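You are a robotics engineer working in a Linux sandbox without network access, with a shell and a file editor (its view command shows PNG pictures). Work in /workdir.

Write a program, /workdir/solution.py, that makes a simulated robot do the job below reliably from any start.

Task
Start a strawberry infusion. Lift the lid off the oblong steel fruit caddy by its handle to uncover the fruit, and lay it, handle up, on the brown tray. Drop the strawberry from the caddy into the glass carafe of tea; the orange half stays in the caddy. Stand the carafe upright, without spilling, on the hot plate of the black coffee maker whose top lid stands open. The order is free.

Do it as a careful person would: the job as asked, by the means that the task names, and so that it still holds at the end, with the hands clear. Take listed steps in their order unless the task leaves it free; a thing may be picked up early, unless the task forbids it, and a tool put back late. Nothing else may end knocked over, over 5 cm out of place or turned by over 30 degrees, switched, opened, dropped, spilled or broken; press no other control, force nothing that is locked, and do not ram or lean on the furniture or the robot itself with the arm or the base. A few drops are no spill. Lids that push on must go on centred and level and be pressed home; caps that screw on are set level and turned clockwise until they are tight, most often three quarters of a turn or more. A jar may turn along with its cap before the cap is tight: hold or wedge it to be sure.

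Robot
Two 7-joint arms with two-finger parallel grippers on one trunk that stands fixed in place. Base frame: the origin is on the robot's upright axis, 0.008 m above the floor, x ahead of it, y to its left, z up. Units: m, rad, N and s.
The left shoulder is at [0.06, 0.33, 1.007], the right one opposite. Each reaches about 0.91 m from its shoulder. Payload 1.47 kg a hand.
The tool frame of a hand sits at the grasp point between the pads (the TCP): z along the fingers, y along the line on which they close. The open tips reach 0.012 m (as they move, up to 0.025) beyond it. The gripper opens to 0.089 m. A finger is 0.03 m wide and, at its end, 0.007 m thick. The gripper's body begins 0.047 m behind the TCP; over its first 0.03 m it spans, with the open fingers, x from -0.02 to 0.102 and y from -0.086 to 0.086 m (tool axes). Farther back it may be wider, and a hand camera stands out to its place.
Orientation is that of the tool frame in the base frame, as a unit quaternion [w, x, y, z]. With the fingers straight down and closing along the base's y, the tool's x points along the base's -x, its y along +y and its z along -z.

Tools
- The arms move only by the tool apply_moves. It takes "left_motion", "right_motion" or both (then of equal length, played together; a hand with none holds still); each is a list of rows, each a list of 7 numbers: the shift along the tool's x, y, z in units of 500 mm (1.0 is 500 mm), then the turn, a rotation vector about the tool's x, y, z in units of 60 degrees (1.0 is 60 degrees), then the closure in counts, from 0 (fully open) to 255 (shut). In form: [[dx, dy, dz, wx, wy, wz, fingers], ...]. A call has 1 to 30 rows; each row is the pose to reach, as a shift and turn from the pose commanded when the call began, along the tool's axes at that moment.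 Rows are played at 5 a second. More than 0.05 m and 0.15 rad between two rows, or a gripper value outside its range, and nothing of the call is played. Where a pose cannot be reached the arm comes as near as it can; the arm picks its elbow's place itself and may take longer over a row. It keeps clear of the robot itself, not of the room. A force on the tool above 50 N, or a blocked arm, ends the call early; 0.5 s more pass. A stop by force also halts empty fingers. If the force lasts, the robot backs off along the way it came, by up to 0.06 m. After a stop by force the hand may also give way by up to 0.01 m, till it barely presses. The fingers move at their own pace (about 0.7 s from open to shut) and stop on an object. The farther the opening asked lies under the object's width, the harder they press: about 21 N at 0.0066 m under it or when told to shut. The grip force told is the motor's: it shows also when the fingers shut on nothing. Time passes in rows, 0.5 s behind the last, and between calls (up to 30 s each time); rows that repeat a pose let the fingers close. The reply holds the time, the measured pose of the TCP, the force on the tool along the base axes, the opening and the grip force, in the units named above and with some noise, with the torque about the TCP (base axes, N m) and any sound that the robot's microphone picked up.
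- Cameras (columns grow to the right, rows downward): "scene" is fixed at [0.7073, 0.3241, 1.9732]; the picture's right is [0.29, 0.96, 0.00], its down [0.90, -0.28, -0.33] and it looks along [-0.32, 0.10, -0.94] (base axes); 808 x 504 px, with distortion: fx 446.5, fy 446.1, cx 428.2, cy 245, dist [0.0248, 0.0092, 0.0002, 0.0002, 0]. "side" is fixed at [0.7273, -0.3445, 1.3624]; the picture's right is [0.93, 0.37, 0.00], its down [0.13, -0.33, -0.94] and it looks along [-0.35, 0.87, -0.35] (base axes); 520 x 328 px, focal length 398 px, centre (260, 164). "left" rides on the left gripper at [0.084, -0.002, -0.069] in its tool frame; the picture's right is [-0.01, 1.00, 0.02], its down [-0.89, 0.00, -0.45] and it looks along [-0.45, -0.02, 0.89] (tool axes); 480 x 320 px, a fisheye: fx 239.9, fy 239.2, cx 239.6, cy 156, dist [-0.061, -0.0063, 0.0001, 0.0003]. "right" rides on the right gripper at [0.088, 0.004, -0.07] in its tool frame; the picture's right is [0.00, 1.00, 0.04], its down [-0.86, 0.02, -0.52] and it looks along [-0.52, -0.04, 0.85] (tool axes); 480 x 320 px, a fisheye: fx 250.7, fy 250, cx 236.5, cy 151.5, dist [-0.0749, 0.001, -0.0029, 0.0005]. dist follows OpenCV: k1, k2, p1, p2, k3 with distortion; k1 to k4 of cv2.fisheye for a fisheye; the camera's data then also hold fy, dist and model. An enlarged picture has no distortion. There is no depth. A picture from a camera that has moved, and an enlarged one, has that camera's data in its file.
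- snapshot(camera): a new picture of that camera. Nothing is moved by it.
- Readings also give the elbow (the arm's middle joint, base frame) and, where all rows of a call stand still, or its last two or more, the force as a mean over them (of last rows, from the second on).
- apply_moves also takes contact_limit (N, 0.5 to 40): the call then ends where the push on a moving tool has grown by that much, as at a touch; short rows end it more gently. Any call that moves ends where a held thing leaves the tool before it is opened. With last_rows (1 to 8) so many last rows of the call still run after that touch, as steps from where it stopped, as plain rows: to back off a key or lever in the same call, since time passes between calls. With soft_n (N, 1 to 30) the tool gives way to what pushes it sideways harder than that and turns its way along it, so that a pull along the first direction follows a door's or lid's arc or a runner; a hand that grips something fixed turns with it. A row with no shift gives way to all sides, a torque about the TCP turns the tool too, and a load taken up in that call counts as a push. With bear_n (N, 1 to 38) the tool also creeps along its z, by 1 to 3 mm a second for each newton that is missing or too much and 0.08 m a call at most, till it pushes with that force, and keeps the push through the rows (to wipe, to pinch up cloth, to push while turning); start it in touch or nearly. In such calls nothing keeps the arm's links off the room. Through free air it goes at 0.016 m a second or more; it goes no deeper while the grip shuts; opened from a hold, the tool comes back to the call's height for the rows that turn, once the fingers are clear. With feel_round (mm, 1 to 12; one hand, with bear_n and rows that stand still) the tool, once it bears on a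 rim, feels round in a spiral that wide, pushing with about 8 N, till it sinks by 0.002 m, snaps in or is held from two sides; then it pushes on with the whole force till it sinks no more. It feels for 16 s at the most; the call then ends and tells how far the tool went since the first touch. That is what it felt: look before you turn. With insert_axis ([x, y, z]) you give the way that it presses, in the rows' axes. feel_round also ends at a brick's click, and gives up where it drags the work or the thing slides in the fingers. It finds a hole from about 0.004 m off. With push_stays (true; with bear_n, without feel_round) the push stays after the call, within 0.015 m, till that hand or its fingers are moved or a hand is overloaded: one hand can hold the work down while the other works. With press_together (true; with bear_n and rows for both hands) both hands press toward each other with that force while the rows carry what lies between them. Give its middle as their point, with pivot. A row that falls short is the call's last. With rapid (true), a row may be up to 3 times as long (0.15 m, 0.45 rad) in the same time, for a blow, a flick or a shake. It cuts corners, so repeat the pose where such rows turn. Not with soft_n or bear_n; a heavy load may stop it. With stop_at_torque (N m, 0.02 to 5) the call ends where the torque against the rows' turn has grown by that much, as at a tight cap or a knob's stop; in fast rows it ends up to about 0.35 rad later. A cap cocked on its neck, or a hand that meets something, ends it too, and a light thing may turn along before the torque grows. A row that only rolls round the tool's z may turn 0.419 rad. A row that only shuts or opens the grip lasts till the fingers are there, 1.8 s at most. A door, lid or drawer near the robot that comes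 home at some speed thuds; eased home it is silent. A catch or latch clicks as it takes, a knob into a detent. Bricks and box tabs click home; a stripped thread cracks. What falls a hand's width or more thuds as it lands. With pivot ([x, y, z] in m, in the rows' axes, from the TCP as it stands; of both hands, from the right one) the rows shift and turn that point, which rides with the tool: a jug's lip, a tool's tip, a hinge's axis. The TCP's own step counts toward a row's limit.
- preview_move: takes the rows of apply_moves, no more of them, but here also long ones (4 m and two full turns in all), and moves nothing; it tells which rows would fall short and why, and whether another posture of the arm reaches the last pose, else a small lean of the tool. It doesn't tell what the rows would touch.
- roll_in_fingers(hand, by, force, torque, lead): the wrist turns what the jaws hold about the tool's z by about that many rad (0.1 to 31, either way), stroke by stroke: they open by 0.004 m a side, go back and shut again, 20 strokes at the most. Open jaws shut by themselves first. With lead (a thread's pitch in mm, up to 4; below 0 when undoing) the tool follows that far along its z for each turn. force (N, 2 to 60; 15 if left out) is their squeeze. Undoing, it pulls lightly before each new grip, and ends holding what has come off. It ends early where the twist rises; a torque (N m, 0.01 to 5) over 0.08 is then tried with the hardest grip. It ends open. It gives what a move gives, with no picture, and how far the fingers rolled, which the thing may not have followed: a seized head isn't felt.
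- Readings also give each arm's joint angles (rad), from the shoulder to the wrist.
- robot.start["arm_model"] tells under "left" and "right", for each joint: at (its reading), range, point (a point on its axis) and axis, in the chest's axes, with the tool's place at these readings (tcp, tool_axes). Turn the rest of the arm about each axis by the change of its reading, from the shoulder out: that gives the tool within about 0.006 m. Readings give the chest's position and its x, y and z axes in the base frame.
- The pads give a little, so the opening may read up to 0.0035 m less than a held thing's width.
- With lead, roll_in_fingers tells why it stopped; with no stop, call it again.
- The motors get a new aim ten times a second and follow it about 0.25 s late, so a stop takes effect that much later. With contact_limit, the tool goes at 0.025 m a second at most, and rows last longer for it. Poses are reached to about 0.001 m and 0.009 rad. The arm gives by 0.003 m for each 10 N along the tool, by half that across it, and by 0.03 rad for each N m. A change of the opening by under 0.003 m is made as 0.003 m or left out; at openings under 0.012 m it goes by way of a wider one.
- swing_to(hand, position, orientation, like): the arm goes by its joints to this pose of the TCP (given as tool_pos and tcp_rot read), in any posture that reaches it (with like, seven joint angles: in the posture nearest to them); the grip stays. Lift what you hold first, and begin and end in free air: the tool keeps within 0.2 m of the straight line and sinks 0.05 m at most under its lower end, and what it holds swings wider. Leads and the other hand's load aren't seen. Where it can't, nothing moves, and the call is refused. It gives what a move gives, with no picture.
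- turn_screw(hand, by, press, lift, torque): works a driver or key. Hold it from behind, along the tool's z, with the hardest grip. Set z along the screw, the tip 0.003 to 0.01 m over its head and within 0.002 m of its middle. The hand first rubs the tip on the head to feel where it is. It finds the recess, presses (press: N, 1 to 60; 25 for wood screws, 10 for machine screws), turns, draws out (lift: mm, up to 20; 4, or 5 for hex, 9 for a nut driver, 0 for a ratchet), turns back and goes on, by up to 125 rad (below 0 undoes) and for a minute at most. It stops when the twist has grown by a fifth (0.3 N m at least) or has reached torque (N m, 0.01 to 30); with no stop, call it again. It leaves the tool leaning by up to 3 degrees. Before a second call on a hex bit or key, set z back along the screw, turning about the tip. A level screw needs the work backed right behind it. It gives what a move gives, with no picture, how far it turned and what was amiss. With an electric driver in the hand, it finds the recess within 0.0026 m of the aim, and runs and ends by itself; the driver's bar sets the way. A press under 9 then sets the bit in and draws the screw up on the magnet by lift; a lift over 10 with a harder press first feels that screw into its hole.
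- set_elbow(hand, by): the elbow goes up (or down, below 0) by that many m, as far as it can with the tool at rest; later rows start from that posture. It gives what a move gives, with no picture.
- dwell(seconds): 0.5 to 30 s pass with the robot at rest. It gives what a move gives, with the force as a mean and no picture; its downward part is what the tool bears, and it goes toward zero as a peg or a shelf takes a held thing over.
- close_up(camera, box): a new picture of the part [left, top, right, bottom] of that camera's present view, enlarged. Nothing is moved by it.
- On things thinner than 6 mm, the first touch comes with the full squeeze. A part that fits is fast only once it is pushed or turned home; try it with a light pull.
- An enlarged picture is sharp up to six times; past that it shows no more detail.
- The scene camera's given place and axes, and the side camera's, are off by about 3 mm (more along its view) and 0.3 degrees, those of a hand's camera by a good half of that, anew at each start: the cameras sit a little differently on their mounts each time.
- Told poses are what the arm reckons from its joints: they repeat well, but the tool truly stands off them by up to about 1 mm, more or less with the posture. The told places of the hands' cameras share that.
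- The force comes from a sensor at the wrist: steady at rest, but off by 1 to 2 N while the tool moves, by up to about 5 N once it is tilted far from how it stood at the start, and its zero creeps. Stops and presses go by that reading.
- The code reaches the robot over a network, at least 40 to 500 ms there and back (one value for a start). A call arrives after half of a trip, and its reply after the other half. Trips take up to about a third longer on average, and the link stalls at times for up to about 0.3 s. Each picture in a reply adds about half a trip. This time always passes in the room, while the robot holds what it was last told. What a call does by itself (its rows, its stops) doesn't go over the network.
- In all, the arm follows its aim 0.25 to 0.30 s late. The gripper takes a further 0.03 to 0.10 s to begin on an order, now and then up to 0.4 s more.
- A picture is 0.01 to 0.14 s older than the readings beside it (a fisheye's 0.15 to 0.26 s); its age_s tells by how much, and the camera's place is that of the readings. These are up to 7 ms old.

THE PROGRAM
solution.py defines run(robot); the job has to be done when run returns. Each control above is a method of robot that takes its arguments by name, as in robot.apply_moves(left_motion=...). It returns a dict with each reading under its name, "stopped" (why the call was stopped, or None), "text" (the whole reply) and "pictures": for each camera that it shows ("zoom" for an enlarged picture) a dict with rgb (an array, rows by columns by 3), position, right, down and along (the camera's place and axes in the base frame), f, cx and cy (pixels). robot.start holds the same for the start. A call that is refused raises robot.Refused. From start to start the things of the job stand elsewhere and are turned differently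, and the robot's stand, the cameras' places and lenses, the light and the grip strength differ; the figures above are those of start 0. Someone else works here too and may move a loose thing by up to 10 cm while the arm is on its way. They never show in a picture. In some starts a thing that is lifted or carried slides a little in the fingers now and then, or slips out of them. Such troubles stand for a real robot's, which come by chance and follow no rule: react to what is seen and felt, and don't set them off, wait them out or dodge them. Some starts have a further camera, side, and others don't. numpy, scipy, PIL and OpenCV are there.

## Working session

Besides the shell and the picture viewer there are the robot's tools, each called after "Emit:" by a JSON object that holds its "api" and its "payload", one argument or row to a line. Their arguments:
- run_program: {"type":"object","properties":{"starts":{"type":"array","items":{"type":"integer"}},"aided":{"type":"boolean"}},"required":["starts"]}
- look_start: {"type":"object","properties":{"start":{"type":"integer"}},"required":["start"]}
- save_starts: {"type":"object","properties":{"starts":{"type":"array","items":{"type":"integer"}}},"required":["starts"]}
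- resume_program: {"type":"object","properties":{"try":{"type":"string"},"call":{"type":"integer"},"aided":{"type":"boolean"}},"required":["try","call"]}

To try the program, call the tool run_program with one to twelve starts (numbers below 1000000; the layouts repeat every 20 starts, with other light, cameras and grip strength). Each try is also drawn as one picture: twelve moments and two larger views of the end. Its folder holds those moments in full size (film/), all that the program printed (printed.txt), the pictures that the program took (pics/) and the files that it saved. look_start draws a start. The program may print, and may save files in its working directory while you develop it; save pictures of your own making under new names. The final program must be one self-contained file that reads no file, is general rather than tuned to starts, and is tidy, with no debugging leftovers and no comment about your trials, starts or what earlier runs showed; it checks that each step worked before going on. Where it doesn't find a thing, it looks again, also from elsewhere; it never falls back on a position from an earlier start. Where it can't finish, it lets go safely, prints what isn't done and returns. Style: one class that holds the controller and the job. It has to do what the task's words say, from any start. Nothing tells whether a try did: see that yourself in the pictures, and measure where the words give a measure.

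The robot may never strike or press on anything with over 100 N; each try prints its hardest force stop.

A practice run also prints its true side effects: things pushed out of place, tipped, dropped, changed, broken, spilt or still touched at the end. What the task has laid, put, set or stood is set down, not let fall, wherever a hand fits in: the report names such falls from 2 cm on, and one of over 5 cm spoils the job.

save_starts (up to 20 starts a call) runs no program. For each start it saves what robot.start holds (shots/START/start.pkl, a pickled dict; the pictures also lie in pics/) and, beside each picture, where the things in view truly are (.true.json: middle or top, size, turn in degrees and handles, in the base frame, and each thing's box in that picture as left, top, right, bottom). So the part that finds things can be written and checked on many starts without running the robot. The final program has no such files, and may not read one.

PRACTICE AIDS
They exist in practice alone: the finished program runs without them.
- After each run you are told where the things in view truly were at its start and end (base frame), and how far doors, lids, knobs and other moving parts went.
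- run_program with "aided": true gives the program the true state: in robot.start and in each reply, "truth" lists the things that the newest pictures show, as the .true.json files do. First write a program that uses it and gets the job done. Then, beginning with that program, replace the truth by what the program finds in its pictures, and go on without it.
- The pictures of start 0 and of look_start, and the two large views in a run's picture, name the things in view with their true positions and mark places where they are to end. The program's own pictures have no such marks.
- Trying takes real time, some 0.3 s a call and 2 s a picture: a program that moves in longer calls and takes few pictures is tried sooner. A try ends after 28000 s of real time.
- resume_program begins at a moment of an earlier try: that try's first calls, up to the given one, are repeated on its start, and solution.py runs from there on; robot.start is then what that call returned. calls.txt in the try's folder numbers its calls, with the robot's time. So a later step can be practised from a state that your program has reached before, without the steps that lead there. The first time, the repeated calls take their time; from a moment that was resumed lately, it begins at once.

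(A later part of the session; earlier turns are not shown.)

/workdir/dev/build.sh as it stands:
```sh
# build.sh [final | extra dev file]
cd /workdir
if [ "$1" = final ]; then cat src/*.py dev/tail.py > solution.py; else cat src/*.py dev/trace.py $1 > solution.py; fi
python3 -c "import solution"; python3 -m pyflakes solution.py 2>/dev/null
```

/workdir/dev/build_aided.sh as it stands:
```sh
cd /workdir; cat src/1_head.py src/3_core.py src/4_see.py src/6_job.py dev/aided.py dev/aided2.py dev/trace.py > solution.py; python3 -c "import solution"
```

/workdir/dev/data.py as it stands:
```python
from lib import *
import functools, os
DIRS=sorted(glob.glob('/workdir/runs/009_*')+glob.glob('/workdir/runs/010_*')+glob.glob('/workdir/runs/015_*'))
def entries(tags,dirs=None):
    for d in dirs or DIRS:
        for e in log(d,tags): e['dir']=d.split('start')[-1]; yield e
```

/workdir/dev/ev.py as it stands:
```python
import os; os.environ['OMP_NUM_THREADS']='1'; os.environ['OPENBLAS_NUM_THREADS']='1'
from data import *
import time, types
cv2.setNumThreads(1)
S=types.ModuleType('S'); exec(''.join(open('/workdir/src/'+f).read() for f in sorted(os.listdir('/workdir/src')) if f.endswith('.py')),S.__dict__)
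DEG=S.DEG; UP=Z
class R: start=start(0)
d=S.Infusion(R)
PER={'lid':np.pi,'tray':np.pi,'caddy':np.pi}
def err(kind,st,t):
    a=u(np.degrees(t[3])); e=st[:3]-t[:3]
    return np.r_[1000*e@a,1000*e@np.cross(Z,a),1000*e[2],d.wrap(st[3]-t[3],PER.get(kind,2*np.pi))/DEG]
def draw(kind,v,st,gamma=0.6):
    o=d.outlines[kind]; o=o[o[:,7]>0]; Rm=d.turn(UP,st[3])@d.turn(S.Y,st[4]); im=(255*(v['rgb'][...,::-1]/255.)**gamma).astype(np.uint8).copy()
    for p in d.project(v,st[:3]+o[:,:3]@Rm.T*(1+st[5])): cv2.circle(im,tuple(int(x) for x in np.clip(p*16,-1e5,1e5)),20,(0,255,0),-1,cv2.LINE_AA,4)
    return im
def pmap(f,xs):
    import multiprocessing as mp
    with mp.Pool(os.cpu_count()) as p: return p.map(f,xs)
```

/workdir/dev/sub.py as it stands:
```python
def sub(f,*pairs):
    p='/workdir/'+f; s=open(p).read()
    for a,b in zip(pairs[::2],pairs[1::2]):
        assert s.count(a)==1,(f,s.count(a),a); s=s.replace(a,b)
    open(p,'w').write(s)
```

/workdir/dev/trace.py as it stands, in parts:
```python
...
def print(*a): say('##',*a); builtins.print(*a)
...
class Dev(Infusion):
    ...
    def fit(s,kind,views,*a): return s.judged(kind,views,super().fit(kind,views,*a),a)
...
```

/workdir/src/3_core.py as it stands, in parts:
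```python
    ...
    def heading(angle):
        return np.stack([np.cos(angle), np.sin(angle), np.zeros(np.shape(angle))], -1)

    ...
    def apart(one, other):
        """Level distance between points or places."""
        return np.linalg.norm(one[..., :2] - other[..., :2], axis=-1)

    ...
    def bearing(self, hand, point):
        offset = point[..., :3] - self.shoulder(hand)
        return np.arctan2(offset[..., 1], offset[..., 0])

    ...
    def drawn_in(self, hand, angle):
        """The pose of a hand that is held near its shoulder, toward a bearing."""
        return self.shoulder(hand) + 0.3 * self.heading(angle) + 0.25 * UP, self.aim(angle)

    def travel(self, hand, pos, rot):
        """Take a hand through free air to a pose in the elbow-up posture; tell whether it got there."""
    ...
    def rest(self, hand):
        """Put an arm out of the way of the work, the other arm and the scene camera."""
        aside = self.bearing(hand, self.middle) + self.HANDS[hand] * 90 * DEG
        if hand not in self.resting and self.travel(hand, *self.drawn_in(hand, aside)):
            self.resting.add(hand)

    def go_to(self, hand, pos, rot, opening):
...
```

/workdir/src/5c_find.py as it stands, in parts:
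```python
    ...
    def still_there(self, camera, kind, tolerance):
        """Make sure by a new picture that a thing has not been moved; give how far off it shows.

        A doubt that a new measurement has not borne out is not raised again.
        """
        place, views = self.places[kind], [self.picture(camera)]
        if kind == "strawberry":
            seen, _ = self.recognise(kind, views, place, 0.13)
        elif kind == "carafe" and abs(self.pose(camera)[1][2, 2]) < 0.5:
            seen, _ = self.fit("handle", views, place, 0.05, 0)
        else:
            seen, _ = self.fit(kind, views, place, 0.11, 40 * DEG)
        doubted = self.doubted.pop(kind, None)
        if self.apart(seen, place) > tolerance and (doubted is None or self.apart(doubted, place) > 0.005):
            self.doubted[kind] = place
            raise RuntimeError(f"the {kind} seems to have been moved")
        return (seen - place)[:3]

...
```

```bash
cd /workdir; for r in runs/044_*; do echo "== $r"; grep -E -A1 '^pinch|^release strawberry' $r/trace.txt | grep -v "^--" | sed -E 's/ q \[.*//; s/apply [lr] //; s/\[ *-?0\.[0-9 .-]*\] F//; s/ off.*//; s/ +/ /g' | head -3; grep -E "^## (nudge|MOVED|REF)|^askew|strawberry close" $r/trace.txt | sed 's/array//g; s/  */ /g' | cut -c1-140; done; grep "fit lid" runs/044_start27/trace.txt | sed 's/  */ /g'
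```

```text
== runs/044_start27
pinch strawberry gap 0.0483 grip 0.2 tcp [ 1.5 -0.9 28.1] tilt 0 z 4
 .321.0 1 [-0.6, 0.2, -0.1] gap 0.0317 5.6
release strawberry gap 0.0314 grip 5.9 tcp [ -3.5 -11.3 38.4] tilt 51 z 125
fit strawberry close [ 0.608 -0.049 0.864 -0.033 0. ] score 0.96 err [ 1.7 -2. 0.3 7.1]
## MOVED 254.1 strawberry [-21. -28. 0.] -12.0 hands [0.84, 0.04]
## nudge True (([-6., 79., 4.]), 0, 0) (([-23., 48., 4.]), -12, 0)
fit strawberry close [ 0.588 -0.077 0.864 -0.248 0. ] score 0.94 err [ 2.7 -1. 0.3 6.8]
askew 24
== runs/044_start31
pinch strawberry gap 0.0481 grip 0.0 tcp [ 1.9 -0.1 27.9] tilt 0 z 4
 .237.0 1 [0.0, 0.2, 0.2] gap 0.0312 6.2
release strawberry gap 0.0312 grip 6.0 tcp [-7. -1.3 35.8] tilt 39 z 131
fit strawberry close [ 0.6 -0.071 0.874 -0.153 0. ] score 0.94 err [ 1.9 -2.9 2.3 9.2]
## MOVED 174.3 strawberry [-31. -32. 0.] -1.0 hands [0.87, 0.05]
## nudge True (([-7., 88., 4.]), -5, 0) (([-30., 50., 4.]), -8, 0)
fit strawberry close [ 0.57 -0.102 0.874 -0.28 0. ] score 0.91 err [ 2.2 -1.3 2.4 4.9]
askew 0
== runs/044_start34
pinch strawberry gap 0.0484 grip 0.0 tcp [ 0.1 -0.1 28.4] tilt 0 z 4
 .212.3 1 [-0.3, 0.0, 0.3] gap 0.0312 6.8
release strawberry gap 0.0304 grip 5.3 tcp [ 4.2 1.2 33.5] tilt 11 z 123
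fit strawberry close [0.447 0.497 0.875 1.012 0. ] score 0.94 err [ 1. -1.6 0.6 9. ]
## MOVED 159.7 strawberry [ 30. -17. 0.] -33.0 hands [0.05, 0.98]
## nudge True (([ 8., 86., 4.]), 4, 0) (([18., 53., 4.]), -29, 0)
fit strawberry close [0.477 0.48 0.875 0.362 0. ] score 0.94 err [ 1.5 -0.9 0.7 4.7]
askew -12
== runs/044_start42
pinch strawberry gap 0.0485 grip 0.0 tcp [ 2.9 -1. 29.3] tilt 0 z 4
 .246.0 1 [0.0, -0.2, 0.0] gap 0.0313 5.0
release strawberry gap 0.0308 grip 4.2 tcp [-7.1 -4.8 36.5] tilt 46 z 130
fit strawberry close [ 0.621 -0.017 0.873 0.222 0. ] score 0.94 err [ 2.6 -1.1 2.5 7.7]
## MOVED 184.9 strawberry [-16. -29. 0.] -18.0 hands [0.84, 0.04]
## nudge True (([-12., 83., 4.]), 0, 0) (([-30., 56., 4.]), -19, 0)
fit strawberry close [ 0.605 -0.046 0.873 -0.206 0. ] score 0.91 err [ 3. -0.4 1.9 2.2]
askew 12
== runs/044_start49
pinch strawberry gap 0.0484 grip 0.0 tcp [-0.1 0.1 29.5] tilt 0 z 4
 .206.2 1 [0.3, 0.0, 0.2] gap 0.0312 6.1
release strawberry gap 0.0312 grip 5.3 tcp [ 2. 1.1 33. ] tilt 10 z 139
## REFUSED swing_to it found no way there; nothing moved
fit strawberry close [0.473 0.418 0.856 1.074 0. ] score 0.93 err [ 2.3 -1.4 2.4 5.5]
## MOVED 154.5 strawberry [30. -1. 0.] -32.0 hands [0.05, 0.95]
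## nudge True (([-5., 75., 4.]), 3, 0) (([12., 50., 4.]), -29, 0)
fit strawberry close [0.504 0.415 0.856 0.487 0. ] score 0.93 err [ 2.1 -2. 1.9 3.9]
askew -12
fit lid scene [ 0.608 -0.131 0.96 -0.158 0. ] score 0.85 err [ 5.7 -7.9 2. -0.1]
fit lid close [ 0.605 -0.122 0.955 -0.158 0. ] score 0.69 err [ 0.6 -0.4 -2.9 -0. ]
fit lid near [ 0.523 -0.056 0.955 -0.167 0. ] score 0.47 err [-90. 52.5 -2.9 -0.6]
fit lid close [ 0.6 -0.126 0.964 -0.167 0. ] score 0.71 err [-3. -5. 5.9 -0.5]
fit lid near [ 0.521 -0.056 0.964 -0.177 0. ] score 0.49 err [-92.1 52.4 5.9 -1.1]
fit lid close [ 0.605 -0.123 0.954 -0.157 0. ] score 0.67 err [ 0.9 -0.8 -3.6 0. ]
fit lid near [ 0.605 -0.129 0.954 -0.152 0. ] score 0.51 err [ 1.8 -6.5 -3.6 0.3]
fit lid close [ 0.89 -0.2 0.869 -0.049 0.002] score 0.92 err [-1.3 -1.1 0.6 0.2]
fit lid close [ 0.89 -0.2 0.869 -0.049 0.006] score 0.91 err [-1.1 -1.1 0.7 0.2]
fit lid close [ 0.89 -0.2 0.869 -0.049 0.006] score 0.91 err [-1.2 -1.1 0.8 0.2]
fit lid close [ 0.89 -0.2 0.869 -0.049 0.005] score 0.91 err [-1.2 -1.1 0.8 0.2]
```

```bash
cd /workdir/dev; cat > t_still.py <<'EOF'
from ev import *
kind=sys.argv[1]
def one(r):
    out=[]; rg=np.random.default_rng(0)
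    for e in log(r,[kind+' near']):
        p=e['places'][kind]; v=e['views']
        for mv in (0,.03,.06,.1):
            q=p.copy(); q[:3]+=mv*d.heading(rg.uniform(0,6.3)); q[3]+=rg.uniform(-.35,.35)*(mv>0)
            a,sa=d.fit(kind,v,q,.11,40*DEG); b,sb=d.fit(kind,v,q,0,5*DEG)
            out.append((mv,d.apart(a,q),sa,d.apart(b,q),sb))
    return out
R=[r for r in sorted(glob.glob('/workdir/runs/0*')) if r.split('/')[-1][:3] in('019','031','032','037','044')]
A=np.array(sum(pmap(one,R),[])); np.save('/tmp/still_'+kind,A)
for mv in (0,.03,.06,.1):
    B=A[A[:,0]==mv]; far=B[:,1]>.02
    print(mv,len(B),'alarms',far.sum(),'gain',np.sort((B[:,2]-B[:,4])[far&(B[:,3]<.02)]).round(2)[:14],'near drift',(B[:,3]>.02).sum(),'near score',np.percentile(B[:,4],[0,10,50,90,100]).round(2))
EOF
python3 t_still.py lid; python3 t_still.py carafe
```

```text
0 30 alarms 1 gain [-0.] near drift 0 near score [0.49 0.5  0.53 0.59 0.63]
0.03 30 alarms 30 gain [] near drift 30 near score [0.27 0.31 0.5  0.58 0.63]
0.06 30 alarms 30 gain [0.22 0.31] near drift 28 near score [0.19 0.21 0.29 0.54 0.63]
0.1 30 alarms 30 gain [0.12 0.18 0.22 0.24 0.25 0.28 0.28 0.29 0.29 0.32 0.34] near drift 19 near score [0.21 0.24 0.31 0.38 0.48]
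0 46 alarms 3 gain [-0.03 -0.03  0.03] near drift 0 near score [0.3  0.35 0.71 0.85 0.92]
0.03 46 alarms 46 gain [] near drift 46 near score [0.21 0.34 0.63 0.85 0.92]
0.06 46 alarms 46 gain [0.11 0.37 0.4  0.62] near drift 42 near score [0.06 0.15 0.59 0.79 0.88]
0.1 46 alarms 46 gain [0.08 0.14 0.17 0.19 0.21 0.34 0.43 0.45 0.48 0.49 0.51 0.51 0.53 0.54] near drift 25 near score [0.01 0.08 0.19 0.3  0.52]
```

```bash
cd /workdir/dev; python3 - <<'EOF'
from sub import sub
sub('src/5c_find.py','''            seen, _ = self.fit(kind, views, place, 0.11, 40 * DEG)
''','''            here, here_score = self.fit(kind, views, place, 0, 5 * DEG)
            around, around_score = self.fit(kind, views, place, 0.11, 40 * DEG)
            seen = around if around_score > here_score + 0.07 else here
''')
EOF
cd ..; grep -B1 -A2 REFUSED runs/044_start49/trace.txt runs/037_*/trace.txt | cut -c1-190; python3 - <<'EOF'
import re,glob,numpy as np
# swing durations against joint change
rows=[]
for f in glob.glob('/workdir/runs/0[34][74]_start*/trace.txt'):
    for l in open(f):
        m=re.search(r'swing.*dq (\S+)',l)
        if m and float(m.group(1))>.15: print(f[14:25],l.strip()[:170])
EOF
```

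```text
runs/044_start49/trace.txt-  .89.6 swing l 0 [0.165 0.665 1.214] F [0.4, 0.0, 0.2] gap 0.0256 0.1 q [-1.2  -0.45  0.01  1.8  -0.12  1.64 -0.44] dq 0.01
runs/044_start49/trace.txt:## REFUSED swing_to it found no way there; nothing moved
runs/044_start49/trace.txt-fit tray scene [0.787 0.558 0.853 0.776 0.   ] score 0.90 err [-2.2 -1.   3.3  0.4]
runs/044_start49/trace.txt-plan to look closely 2.33 14
--
runs/037_start49/trace.txt-  .89.6 swing l 0 [0.163 0.664 1.214] F [0.2, 0.6, 0.0] gap 0.0256 0.0 q [-1.19 -0.45  0.    1.8  -0.12  1.64 -0.44] dq 0.01
runs/037_start49/trace.txt:## REFUSED swing_to it found no way there; nothing moved
runs/037_start49/trace.txt-fit tray scene [0.787 0.558 0.853 0.775 0.   ] score 0.90 err [-2.  -1.1  3.3  0.4]
runs/037_start49/trace.txt-plan to look closely 2.32 14
037_start33 .344.9 swing l 0 [0.448 0.625 1.17 ] F [-0.7, 0.8, 0.4] gap 0.0888 0.1 q [-0.18  0.05 -0.16  1.53 -0.64  1.65  1.33] dq 0.16
044_start34 .100.3 swing l 0 [0.486 0.593 1.241] F [0.0, -0.3, 0.4] gap 0.026 0.1 q [-0.99  0.    0.2   1.38  0.5   1.58 -0.84] dq 0.20
044_start34 .177.1 swing l 0 [0.507 0.315 1.101] F [-0.3, -0.1, 0.3] gap 0.0884 0.1 q [-0.04 -0.01  0.36  1.73 -0.52  1.62  2.15] dq 0.36
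044_start42 .60.2 swing r 0 [ 0.602 -0.098  1.05 ] F [0.1, -0.7, 0.1] gap 0.0257 0.0 q [ 0.16 -0.02  0.28  2.09 -0.51  0.48 -0.81] dq 0.29
044_start42 .123.3 swing r 0 [ 0.521 -0.511  1.213] F [-0.2, -0.2, -0.1] gap 0.0884 0.0 q [-0.26 -0.04 -0.22  1.45  0.22  1.52 -0.11] dq 0.23
044_start42 .277.2 swing l 0 [0.691 0.244 1.192] F [-0.2, 0.3, 1.4] gap 0.0887 0.0 q [ 0.14  0.08  0.16  1.66 -0.83  0.84  2.06] dq 0.16
044_start42 .357.8 swing l 0 [0.488 0.324 0.936] F [-0.5, 0.5, 0.5] gap 0.0296 0.0 q [-0.04 -0.02 -0.2   2.19  0.56  1.16  1.29] dq 0.20
044_start31 .329.8 swing l 0 [0.65  0.138 1.164] F [-0.3, 0.8, -0.6] gap 0.0887 0.0 q [ 0.13 -0.03  0.24  1.86 -0.45  0.57 -0.81] dq 0.24
044_start27 .52.2 swing r 0 [ 0.572 -0.137  1.183] F [-0.3, 0.0, 0.0] gap 0.089 0.1 q [-0.    0.04  0.3   1.47  0.16  1.34 -1.13] dq 0.30
044_start27 .190.0 swing r 0 [ 0.524 -0.56   1.256] F [-0.6, 0.3, 0.0] gap 0.089 0.0 q [-0.34  0.1  -0.18  1.15  0.08  1.64  0.26] dq 0.17
044_start27 .210.9 swing r 0 [ 0.564 -0.09   1.104] F [-0.7, 0.2, -0.3] gap 0.089 0.2 q [ 0.38  0.02  0.17  1.75 -0.33  1.08  0.24] dq 0.17
044_start27 .436.2 swing l 0 [0.466 0.28  0.973] F [-0.7, -0.6, 0.3] gap 0.0294 0.1 q [ 0.28 -0.04 -0.16  2.04  0.    1.35  1.47] dq 0.16
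```

```bash
cd /workdir/dev; python3 - <<'EOF'
from ev import *
print(d.arms['left']['range'])
EOF
grep -h "swing l 0 \[-0" ../runs/044_start49/trace.txt | cut -c1-160; grep -B5 REFUSED ../runs/044_start49/trace.txt | cut -c1-160
```

```text
[[-3.05433, 3.05433], [-2.02458, 2.05949], [-3.05433, 3.05433], [-0.05236, 3.15905], [-3.05433, 3.05433], [-1.65806, 3.10669], [-3.05433, 3.05433]]
  .5.2 swing l 0 [-0.115  0.575  1.257] F [0.0, 0.2, 0.0] gap 0.0888 0.1 q [-2.1  -0.38 -0.06  1.55 -0.02  1.97  0.02] dq 0.08
  .39.1 swing l 0 [-0.114  0.574  1.258] F [0.6, -0.1, -0.1] gap 0.0888 0.0 q [-2.1  -0.38 -0.06  1.55 -0.02  1.97  0.02] dq 0.09
  .311.7 swing l 0 [-0.09   0.542  1.257] F [0.0, -0.6, 0.0] gap 0.0888 0.1 q [-2.1  -0.5  -0.04  1.64 -0.02  2.01  0.04] dq 0.09
release lid gap 0.0076 grip 28.0 tcp [-1.8  0.3 38.2] tilt 0 z 8 off [  99. -393.]
  .81.1 apply l 1 [0.785 0.557 0.896] F [0.3, 0.0, 0.1] gap 0.0256 0.1 q [-0.21  0.9  -0.09  1.03 -0.14  0.9  -0.98] 
  .82.9 apply l 6 [0.771 0.543 0.947] F [0.9, -0.1, 0.2] gap 0.0256 0.0 q [-0.19  0.77 -0.09  1.1  -0.15  0.96 -0.98] 
  .86.8 apply l 8 [0.606 0.469 1.074] F [0.6, 0.0, 0.5] gap 0.0256 0.1 q [-0.1   0.04 -0.08  1.79 -0.24  1.   -0.88] 
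  .89.6 swing l 0 [0.165 0.665 1.214] F [0.4, 0.0, 0.2] gap 0.0256 0.1 q [-1.2  -0.45  0.01  1.8  -0.12  1.64 -0.44] dq 0.01
## REFUSED swing_to it found no way there; nothing moved
```

```bash
cd /workdir/dev; python3 - <<'EOF'
from sub import sub
sub('src/3_core.py','''        aside = self.bearing(hand, self.middle) + self.HANDS[hand] * 90 * DEG
        if hand not in self.resting and self.travel(hand, *self.drawn_in(hand, aside)):
            self.resting.add(hand)
''','''        for aside in self.bearing(hand, self.middle) + self.HANDS[hand] * np.array([90, 70]) * DEG:
            if hand not in self.resting and self.travel(hand, *self.drawn_in(hand, aside)):
                self.resting.add(hand)
''')
EOF
sh build.sh final; cp ../solution.py final_a.py; sh build.sh
```

```text
(no output)
```

Emit:
{"api": "run_program", "payload": {
  "starts": [100,101,102,103,104,105,106,107,108,109,110,111],
  "aided": true
}}

```text
start 100: the program ran to its end; ended at 408 s after 202 calls; force stops 0; side effects: none; picture: runs/045_start100/film.png
truly, at the start (base frame, m): pan lid middle [0.546, 0.37, 0.968], turned 53.0 degrees; serving tray middle [0.745, 0.607, 0.861], turned 141.0 degrees; coffee carafe middle [0.18, 0.671, 0.919], turned -57.0 degrees; front coffee maker hot plate top [0.412, 0.822, 0.885], turned -49.0 degrees; food pan middle [0.536, 0.376, 0.901], turned 55.0 degrees; front coffee maker switch middle [0.347, 0.765, 0.865], turned to -0.0 degrees (shut 0.0, open 44.0)
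truly, at the end (base frame, m): pan lid middle [0.741, 0.603, 0.878], turned 51.0 degrees; serving tray middle [0.745, 0.607, 0.861], turned 141.0 degrees; strawberry middle [0.39, 0.825, 0.907], turned -27.0 degrees; coffee carafe middle [0.401, 0.797, 0.953], turned 71.0 degrees; front coffee maker hot plate top [0.412, 0.822, 0.885], turned -49.0 degrees
truly, parts that move: front coffee maker switch turns from 0 (shut) to 44 (open) degrees: -0 at the start, -0 to -0 on the way, -0 at the end; middle coffee maker lid turns from 0 (shut) to 100 (open) degrees: -0 at the start, -0 to -0 on the way, -0 at the end; middle coffee maker switch turns from 0 (shut) to 44 (open) degrees: -0 at the start, -0 to -0 on the way, -0 at the end; front coffee maker lid turns from 0 (shut) to 100 (open) degrees: 100 at the start, 100 to 100 on the way, 100 at the end; microwave door turns from 0 (shut) to 95 (open) degrees: 0 at the start, 0 to 0 on the way, 0 at the end; microwave counter left sliding door slides from 0 (shut) to 354 (open) mm: 0 at the start, 0 to 0 on the way, 0 at the end; back coffee maker switch turns from 0 (shut) to 44 (open) degrees: -0 at the start, -0 to -0 on the way, -0 at the end
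The infusion is started.

start 101: the program ran to its end; ended at 1094 s after 576 calls; force stops 0; side effects: strawberry broken; picture: runs/045_start101/film.png
truly, at the start (base frame, m): pan lid middle [0.619, -0.144, 0.979], turned -11.0 degrees; serving tray middle [0.888, -0.21, 0.871], turned 86.0 degrees; coffee carafe middle [0.687, 0.288, 0.929], turned 58.0 degrees; front coffee maker hot plate top [0.901, 0.201, 0.896], turned -103.0 degrees
truly, at the end (base frame, m): pan lid middle [0.888, -0.208, 0.889], turned -5.0 degrees; serving tray middle [0.888, -0.21, 0.871], turned 86.0 degrees; strawberry middle [0.606, -0.077, 0.881], turned -7.0 degrees; coffee carafe middle [0.884, 0.181, 0.963], turned 48.0 degrees; front coffee maker hot plate top [0.901, 0.201, 0.896], turned -103.0 degrees
truly, parts that move: middle coffee maker lid turns from 0 (shut) to 100 (open) degrees: -0 at the start, -0 to -0 on the way, -0 at the end; middle coffee maker switch turns from 0 (shut) to 44 (open) degrees: -0 at the start, -0 to -0 on the way, -0 at the end; front coffee maker switch turns from 0 (shut) to 44 (open) degrees: -0 at the start, -0 to -0 on the way, -0 at the end; back coffee maker lid turns from 0 (shut) to 100 (open) degrees: -0 at the start, -0 to -0 on the way, -0 at the end; front coffee maker lid turns from 0 (shut) to 100 (open) degrees: 100 at the start, 100 to 100 on the way, 100 at the end; microwave door turns from 0 (shut) to 95 (open) degrees: 0 at the start, 0 to 0 on the way, 0 at the end; microwave timer turns from 0 (shut) to 310 (open) degrees: 0 at the start, 0 to 0 on the way, 0 at the end
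Trouble: the fingers missed the strawberry.
Trouble: the fingers missed the strawberry.
Trouble: the fingers missed the strawberry.
Trouble: the fingers missed the strawberry.
Trouble: the fingers missed the strawberry.
Trouble: the fingers missed the strawberry.
Trouble: the fingers missed the strawberry.
Trouble: the fingers missed the strawberry.
Trouble: the fingers missed the strawberry.
Not done: dropping the strawberry into the carafe.

start 102: the program ran to its end; ended at 505 s after 266 calls; force stops 0; side effects: none; picture: runs/045_start102/film.png
truly, at the start (base frame, m): pan lid middle [0.642, -0.096, 0.984], turned 4.0 degrees; serving tray middle [0.915, -0.138, 0.876], turned 93.0 degrees; coffee carafe middle [0.672, 0.224, 0.935], turned -112.0 degrees; front coffee maker hot plate top [0.889, 0.271, 0.901], turned -99.0 degrees; food pan middle [0.637, -0.098, 0.917], turned 5.0 degrees
truly, at the end (base frame, m): pan lid middle [0.883, -0.137, 0.894], turned 2.0 degrees; serving tray middle [0.915, -0.138, 0.876], turned 93.0 degrees; strawberry middle [0.91, 0.266, 0.923], turned 108.0 degrees; coffee carafe middle [0.869, 0.255, 0.969], turned 38.0 degrees; front coffee maker hot plate top [0.889, 0.271, 0.901], turned -99.0 degrees
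truly, parts that move: front coffee maker switch turns from 0 (shut) to 44 (open) degrees: -0 at the start, -0 to -0 on the way, -0 at the end; middle coffee maker lid turns from 0 (shut) to 100 (open) degrees: -0 at the start, -0 to -0 on the way, -0 at the end; middle coffee maker switch turns from 0 (shut) to 44 (open) degrees: -0 at the start, -0 to -0 on the way, -0 at the end; front coffee maker lid turns from 0 (shut) to 100 (open) degrees: 100 at the start, 100 to 100 on the way, 100 at the end; microwave door turns from 0 (shut) to 95 (open) degrees: 0 at the start, 0 to 0 on the way, 0 at the end; microwave timer turns from 0 (shut) to 310 (open) degrees: 0 at the start, 0 to 0 on the way, 0 at the end; microwave counter left sliding door slides from 0 (shut) to 354 (open) mm: 0 at the start, 0 to 0 on the way, 0 at the end
Trouble: there is no clear way to take the lid to the tray.
The infusion is started.

start 103: the program ran to its end; ended at 542 s after 266 calls; force stops 0; side effects: none; picture: runs/045_start103/film.png
truly, at the start (base frame, m): pan lid middle [0.639, -0.144, 0.98], turned -5.0 degrees; serving tray middle [0.886, -0.242, 0.873], turned 82.0 degrees; coffee carafe middle [0.657, 0.297, 0.931], turned 150.0 degrees; front coffee maker hot plate top [0.915, 0.154, 0.898], turned -105.0 degrees
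truly, at the end (base frame, m): pan lid middle [0.882, -0.251, 0.891], turned -8.0 degrees; serving tray middle [0.886, -0.242, 0.873], turned 82.0 degrees; strawberry middle [0.94, 0.137, 0.919], turned 83.0 degrees; coffee carafe middle [0.894, 0.141, 0.965], turned 32.0 degrees; front coffee maker hot plate top [0.915, 0.154, 0.898], turned -105.0 degrees
truly, parts that move: middle coffee maker lid turns from 0 (shut) to 100 (open) degrees: -0 at the start, -0 to -0 on the way, -0 at the end; middle coffee maker switch turns from 0 (shut) to 44 (open) degrees: -0 at the start, -0 to -0 on the way, -0 at the end; front coffee maker switch turns from 0 (shut) to 44 (open) degrees: -0 at the start, -0 to -0 on the way, -0 at the end; front coffee maker lid turns from 0 (shut) to 100 (open) degrees: 100 at the start, 100 to 100 on the way, 100 at the end; microwave door turns from 0 (shut) to 95 (open) degrees: 0 at the start, 0 to 0 on the way, 0 at the end; back coffee maker switch turns from 0 (shut) to 44 (open) degrees: -0 at the start, -0 to -0 on the way, -0 at the end; microwave counter left sliding door slides from 0 (shut) to 354 (open) mm: 0 at the start, 0 to 0 on the way, 0 at the end
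The infusion is started.

start 104: the program ran to its end; ended at 463 s after 232 calls; force stops 0; side effects: none; picture: runs/045_start104/film.png
truly, at the start (base frame, m): pan lid middle [0.594, -0.076, 0.968], turned 0.0 degrees; serving tray middle [0.902, -0.09, 0.86], turned 98.0 degrees; coffee carafe middle [0.607, 0.455, 0.918], turned 179.0 degrees; front coffee maker hot plate top [0.845, 0.305, 0.885], turned -95.0 degrees; microwave door middle [0.789, -0.51, 0.999], turned to 0.0 degrees (shut 0.0, open 95.0)
truly, at the end (base frame, m): pan lid middle [0.87, -0.092, 0.878], turned 7.0 degrees; serving tray middle [0.902, -0.09, 0.86], turned 98.0 degrees; strawberry middle [0.846, 0.322, 0.907], turned -52.0 degrees; coffee carafe middle [0.821, 0.294, 0.952], turned 25.0 degrees; front coffee maker hot plate top [0.845, 0.305, 0.885], turned -95.0 degrees
truly, parts that move: microwave door turns from 0 (shut) to 95 (open) degrees: 0 at the start, 0 to 0 on the way, 0 at the end; middle coffee maker lid turns from 0 (shut) to 100 (open) degrees: -0 at the start, -0 to -0 on the way, -0 at the end; middle coffee maker switch turns from 0 (shut) to 44 (open) degrees: -0 at the start, -0 to -0 on the way, -0 at the end; front coffee maker switch turns from 0 (shut) to 44 (open) degrees: -0 at the start, -0 to -0 on the way, -0 at the end; front coffee maker lid turns from 0 (shut) to 100 (open) degrees: 100 at the start, 100 to 100 on the way, 100 at the end; microwave timer turns from 0 (shut) to 310 (open) degrees: 0 at the start, 0 to 0 on the way, 0 at the end; microwave counter left sliding door slides from 0 (shut) to 354 (open) mm: 0 at the start, 0 to 0 on the way, 0 at the end; back coffee maker switch turns from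 0 (shut) to 44 (open) degrees: -0 at the start, -0 to -0 on the way, -0 at the end
The infusion is started.

start 105: the program ran to its end; ended at 441 s after 212 calls; force stops 0; side effects: none; picture: runs/045_start105/film.png
truly, at the start (base frame, m): pan lid middle [0.534, 0.397, 0.977], turned 43.0 degrees; serving tray middle [0.745, 0.599, 0.87], turned 138.0 degrees; coffee carafe middle [0.151, 0.711, 0.927], turned -3.0 degrees; front coffee maker hot plate top [0.432, 0.845, 0.894], turned -51.0 degrees
truly, at the end (base frame, m): pan lid middle [0.742, 0.601, 0.887], turned 48.0 degrees; serving tray middle [0.745, 0.599, 0.87], turned 138.0 degrees; strawberry middle [0.459, 0.86, 0.916], turned 129.0 degrees; coffee carafe middle [0.423, 0.821, 0.961], turned 69.0 degrees; front coffee maker hot plate top [0.432, 0.845, 0.894], turned -51.0 degrees
truly, parts that move: front coffee maker switch turns from 0 (shut) to 44 (open) degrees: -0 at the start, -0 to -0 on the way, -0 at the end; middle coffee maker lid turns from 0 (shut) to 100 (open) degrees: -0 at the start, -0 to -0 on the way, -0 at the end; middle coffee maker switch turns from 0 (shut) to 44 (open) degrees: -0 at the start, -0 to -0 on the way, -0 at the end; front coffee maker lid turns from 0 (shut) to 100 (open) degrees: 100 at the start, 100 to 100 on the way, 100 at the end; microwave door turns from 0 (shut) to 95 (open) degrees: 0 at the start, 0 to 0 on the way, 0 at the end; microwave counter left sliding door slides from 0 (shut) to 354 (open) mm: 0 at the start, 0 to 0 on the way, 0 at the end; back coffee maker switch turns from 0 (shut) to 44 (open) degrees: -0 at the start, -0 to -0 on the way, -0 at the end
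The infusion is started.

start 106: the program ran to its end; ended at 418 s after 216 calls; force stops 0; side effects: none; picture: runs/045_start106/film.png
truly, at the start (base frame, m): pan lid middle [0.448, 0.414, 0.972], turned 62.0 degrees; serving tray middle [0.706, 0.622, 0.865], turned 141.0 degrees; coffee carafe middle [0.054, 0.724, 0.923], turned 163.0 degrees; front coffee maker hot plate top [0.367, 0.846, 0.889], turned -48.0 degrees; food pan middle [0.457, 0.416, 0.905], turned 63.0 degrees
truly, at the end (base frame, m): pan lid middle [0.706, 0.621, 0.883], turned 51.0 degrees; serving tray middle [0.706, 0.622, 0.865], turned 141.0 degrees; strawberry middle [0.379, 0.842, 0.911], turned 79.0 degrees; coffee carafe middle [0.356, 0.821, 0.957], turned 71.0 degrees; front coffee maker hot plate top [0.367, 0.846, 0.889], turned -48.0 degrees
truly, parts that move: middle coffee maker lid turns from 0 (shut) to 100 (open) degrees: -0 at the start, -0 to -0 on the way, -0 at the end; middle coffee maker switch turns from 0 (shut) to 44 (open) degrees: -0 at the start, -0 to -0 on the way, -0 at the end; front coffee maker switch turns from 0 (shut) to 44 (open) degrees: -0 at the start, -0 to -0 on the way, -0 at the end; front coffee maker lid turns from 0 (shut) to 100 (open) degrees: 100 at the start, 100 to 100 on the way, 100 at the end; microwave door turns from 0 (shut) to 95 (open) degrees: 0 at the start, 0 to 0 on the way, 0 at the end; microwave counter left sliding door slides from 0 (shut) to 354 (open) mm: 0 at the start, 0 to 0 on the way, 0 at the end
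The infusion is started.

start 107: the program did not end by itself; ended at 145 s after 95 calls; force stops 0; side effects: none; picture: runs/045_start107/film.png
truly, at the start (base frame, m): pan lid middle [0.604, -0.122, 0.977], turned -9.0 degrees; serving tray middle [0.914, -0.195, 0.869], turned 88.0 degrees; coffee carafe middle [0.672, 0.191, 0.927], turned -25.0 degrees; front coffee maker hot plate top [0.886, 0.205, 0.894], turned -100.0 degrees; food pan middle [0.601, -0.126, 0.91], turned -9.0 degrees
truly, at the end (base frame, m): pan lid middle [0.885, -0.196, 0.887], turned -3.0 degrees; serving tray middle [0.914, -0.195, 0.869], turned 88.0 degrees; strawberry middle [0.607, -0.047, 0.879], turned -9.0 degrees; coffee carafe middle [0.672, 0.191, 0.927], turned -25.0 degrees; front coffee maker hot plate top [0.886, 0.205, 0.894], turned -100.0 degrees; microwave door middle [0.753, -0.601, 1.008], turned to 0.0 degrees (shut 0.0, open 95.0); orange half middle [0.588, -0.205, 0.881], turned -9.0 degrees; food pan middle [0.601, -0.126, 0.91], turned -9.0 degrees
truly, parts that move: front coffee maker switch turns from 0 (shut) to 44 (open) degrees: -0 at the start, -0 to -0 on the way, -0 at the end; middle coffee maker lid turns from 0 (shut) to 100 (open) degrees: -0 at the start, -0 to -0 on the way, -0 at the end; middle coffee maker switch turns from 0 (shut) to 44 (open) degrees: -0 at the start, -0 to -0 on the way, -0 at the end; front coffee maker lid turns from 0 (shut) to 100 (open) degrees: 100 at the start, 100 to 100 on the way, 100 at the end; microwave door turns from 0 (shut) to 95 (open) degrees: 0 at the start, 0 to 0 on the way, 0 at the end

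start 108: the simulator could not run this start; take another

start 109: the program ran to its end; ended at 402 s after 205 calls; force stops 0; side effects: none; picture: runs/045_start109/film.png
truly, at the start (base frame, m): pan lid middle [0.528, 0.377, 0.967], turned 52.0 degrees; serving tray middle [0.788, 0.56, 0.859], turned 134.0 degrees; coffee carafe middle [0.28, 0.729, 0.917], turned -118.0 degrees; front coffee maker hot plate top [0.481, 0.823, 0.884], turned -55.0 degrees; food pan middle [0.534, 0.376, 0.9], turned 53.0 degrees
truly, at the end (base frame, m): pan lid middle [0.788, 0.556, 0.877], turned 44.0 degrees; serving tray middle [0.788, 0.56, 0.859], turned 134.0 degrees; strawberry middle [0.509, 0.804, 0.9], turned -178.0 degrees; coffee carafe middle [0.473, 0.849, 0.951], turned -76.0 degrees; front coffee maker hot plate top [0.481, 0.823, 0.884], turned -55.0 degrees
truly, parts that move: front coffee maker switch turns from 0 (shut) to 44 (open) degrees: -0 at the start, -0 to -0 on the way, -0 at the end; middle coffee maker lid turns from 0 (shut) to 100 (open) degrees: -0 at the start, -0 to -0 on the way, -0 at the end; middle coffee maker switch turns from 0 (shut) to 44 (open) degrees: -0 at the start, -0 to -0 on the way, -0 at the end; front coffee maker lid turns from 0 (shut) to 100 (open) degrees: 100 at the start, 100 to 100 on the way, 100 at the end; microwave door turns from 0 (shut) to 95 (open) degrees: 0 at the start, 0 to 0 on the way, 0 at the end; microwave counter left sliding door slides from 0 (shut) to 354 (open) mm: 0 at the start, 0 to 0 on the way, 0 at the end
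The infusion is started.

start 110: the program ran to its end; ended at 445 s after 245 calls; force stops 0; side effects: none; picture: runs/045_start110/film.png
truly, at the start (base frame, m): pan lid middle [0.589, 0.234, 0.972], turned 17.0 degrees; serving tray middle [0.874, 0.189, 0.864], turned 93.0 degrees; coffee carafe middle [0.595, 0.61, 0.923], turned 95.0 degrees; front coffee maker hot plate top [0.803, 0.587, 0.889], turned -93.0 degrees
truly, at the end (base frame, m): pan lid middle [0.871, 0.189, 0.882], turned 2.0 degrees; serving tray middle [0.874, 0.189, 0.864], turned 93.0 degrees; strawberry middle [0.772, 0.588, 0.91], turned 13.0 degrees; coffee carafe middle [0.785, 0.569, 0.957], turned 43.0 degrees; front coffee maker hot plate top [0.803, 0.587, 0.889], turned -93.0 degrees
truly, parts that move: front coffee maker switch turns from 0 (shut) to 44 (open) degrees: -0 at the start, -0 to -0 on the way, -0 at the end; middle coffee maker lid turns from 0 (shut) to 100 (open) degrees: -0 at the start, -0 to -0 on the way, -0 at the end; middle coffee maker switch turns from 0 (shut) to 44 (open) degrees: -0 at the start, -0 to -0 on the way, -0 at the end; front coffee maker lid turns from 0 (shut) to 100 (open) degrees: 100 at the start, 100 to 100 on the way, 100 at the end; microwave door turns from 0 (shut) to 95 (open) degrees: 0 at the start, 0 to 0 on the way, 0 at the end; microwave counter left sliding door slides from 0 (shut) to 354 (open) mm: 0 at the start, 0 to 0 on the way, 0 at the end
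The infusion is started.

start 111: the simulator could not run this start; take another
```

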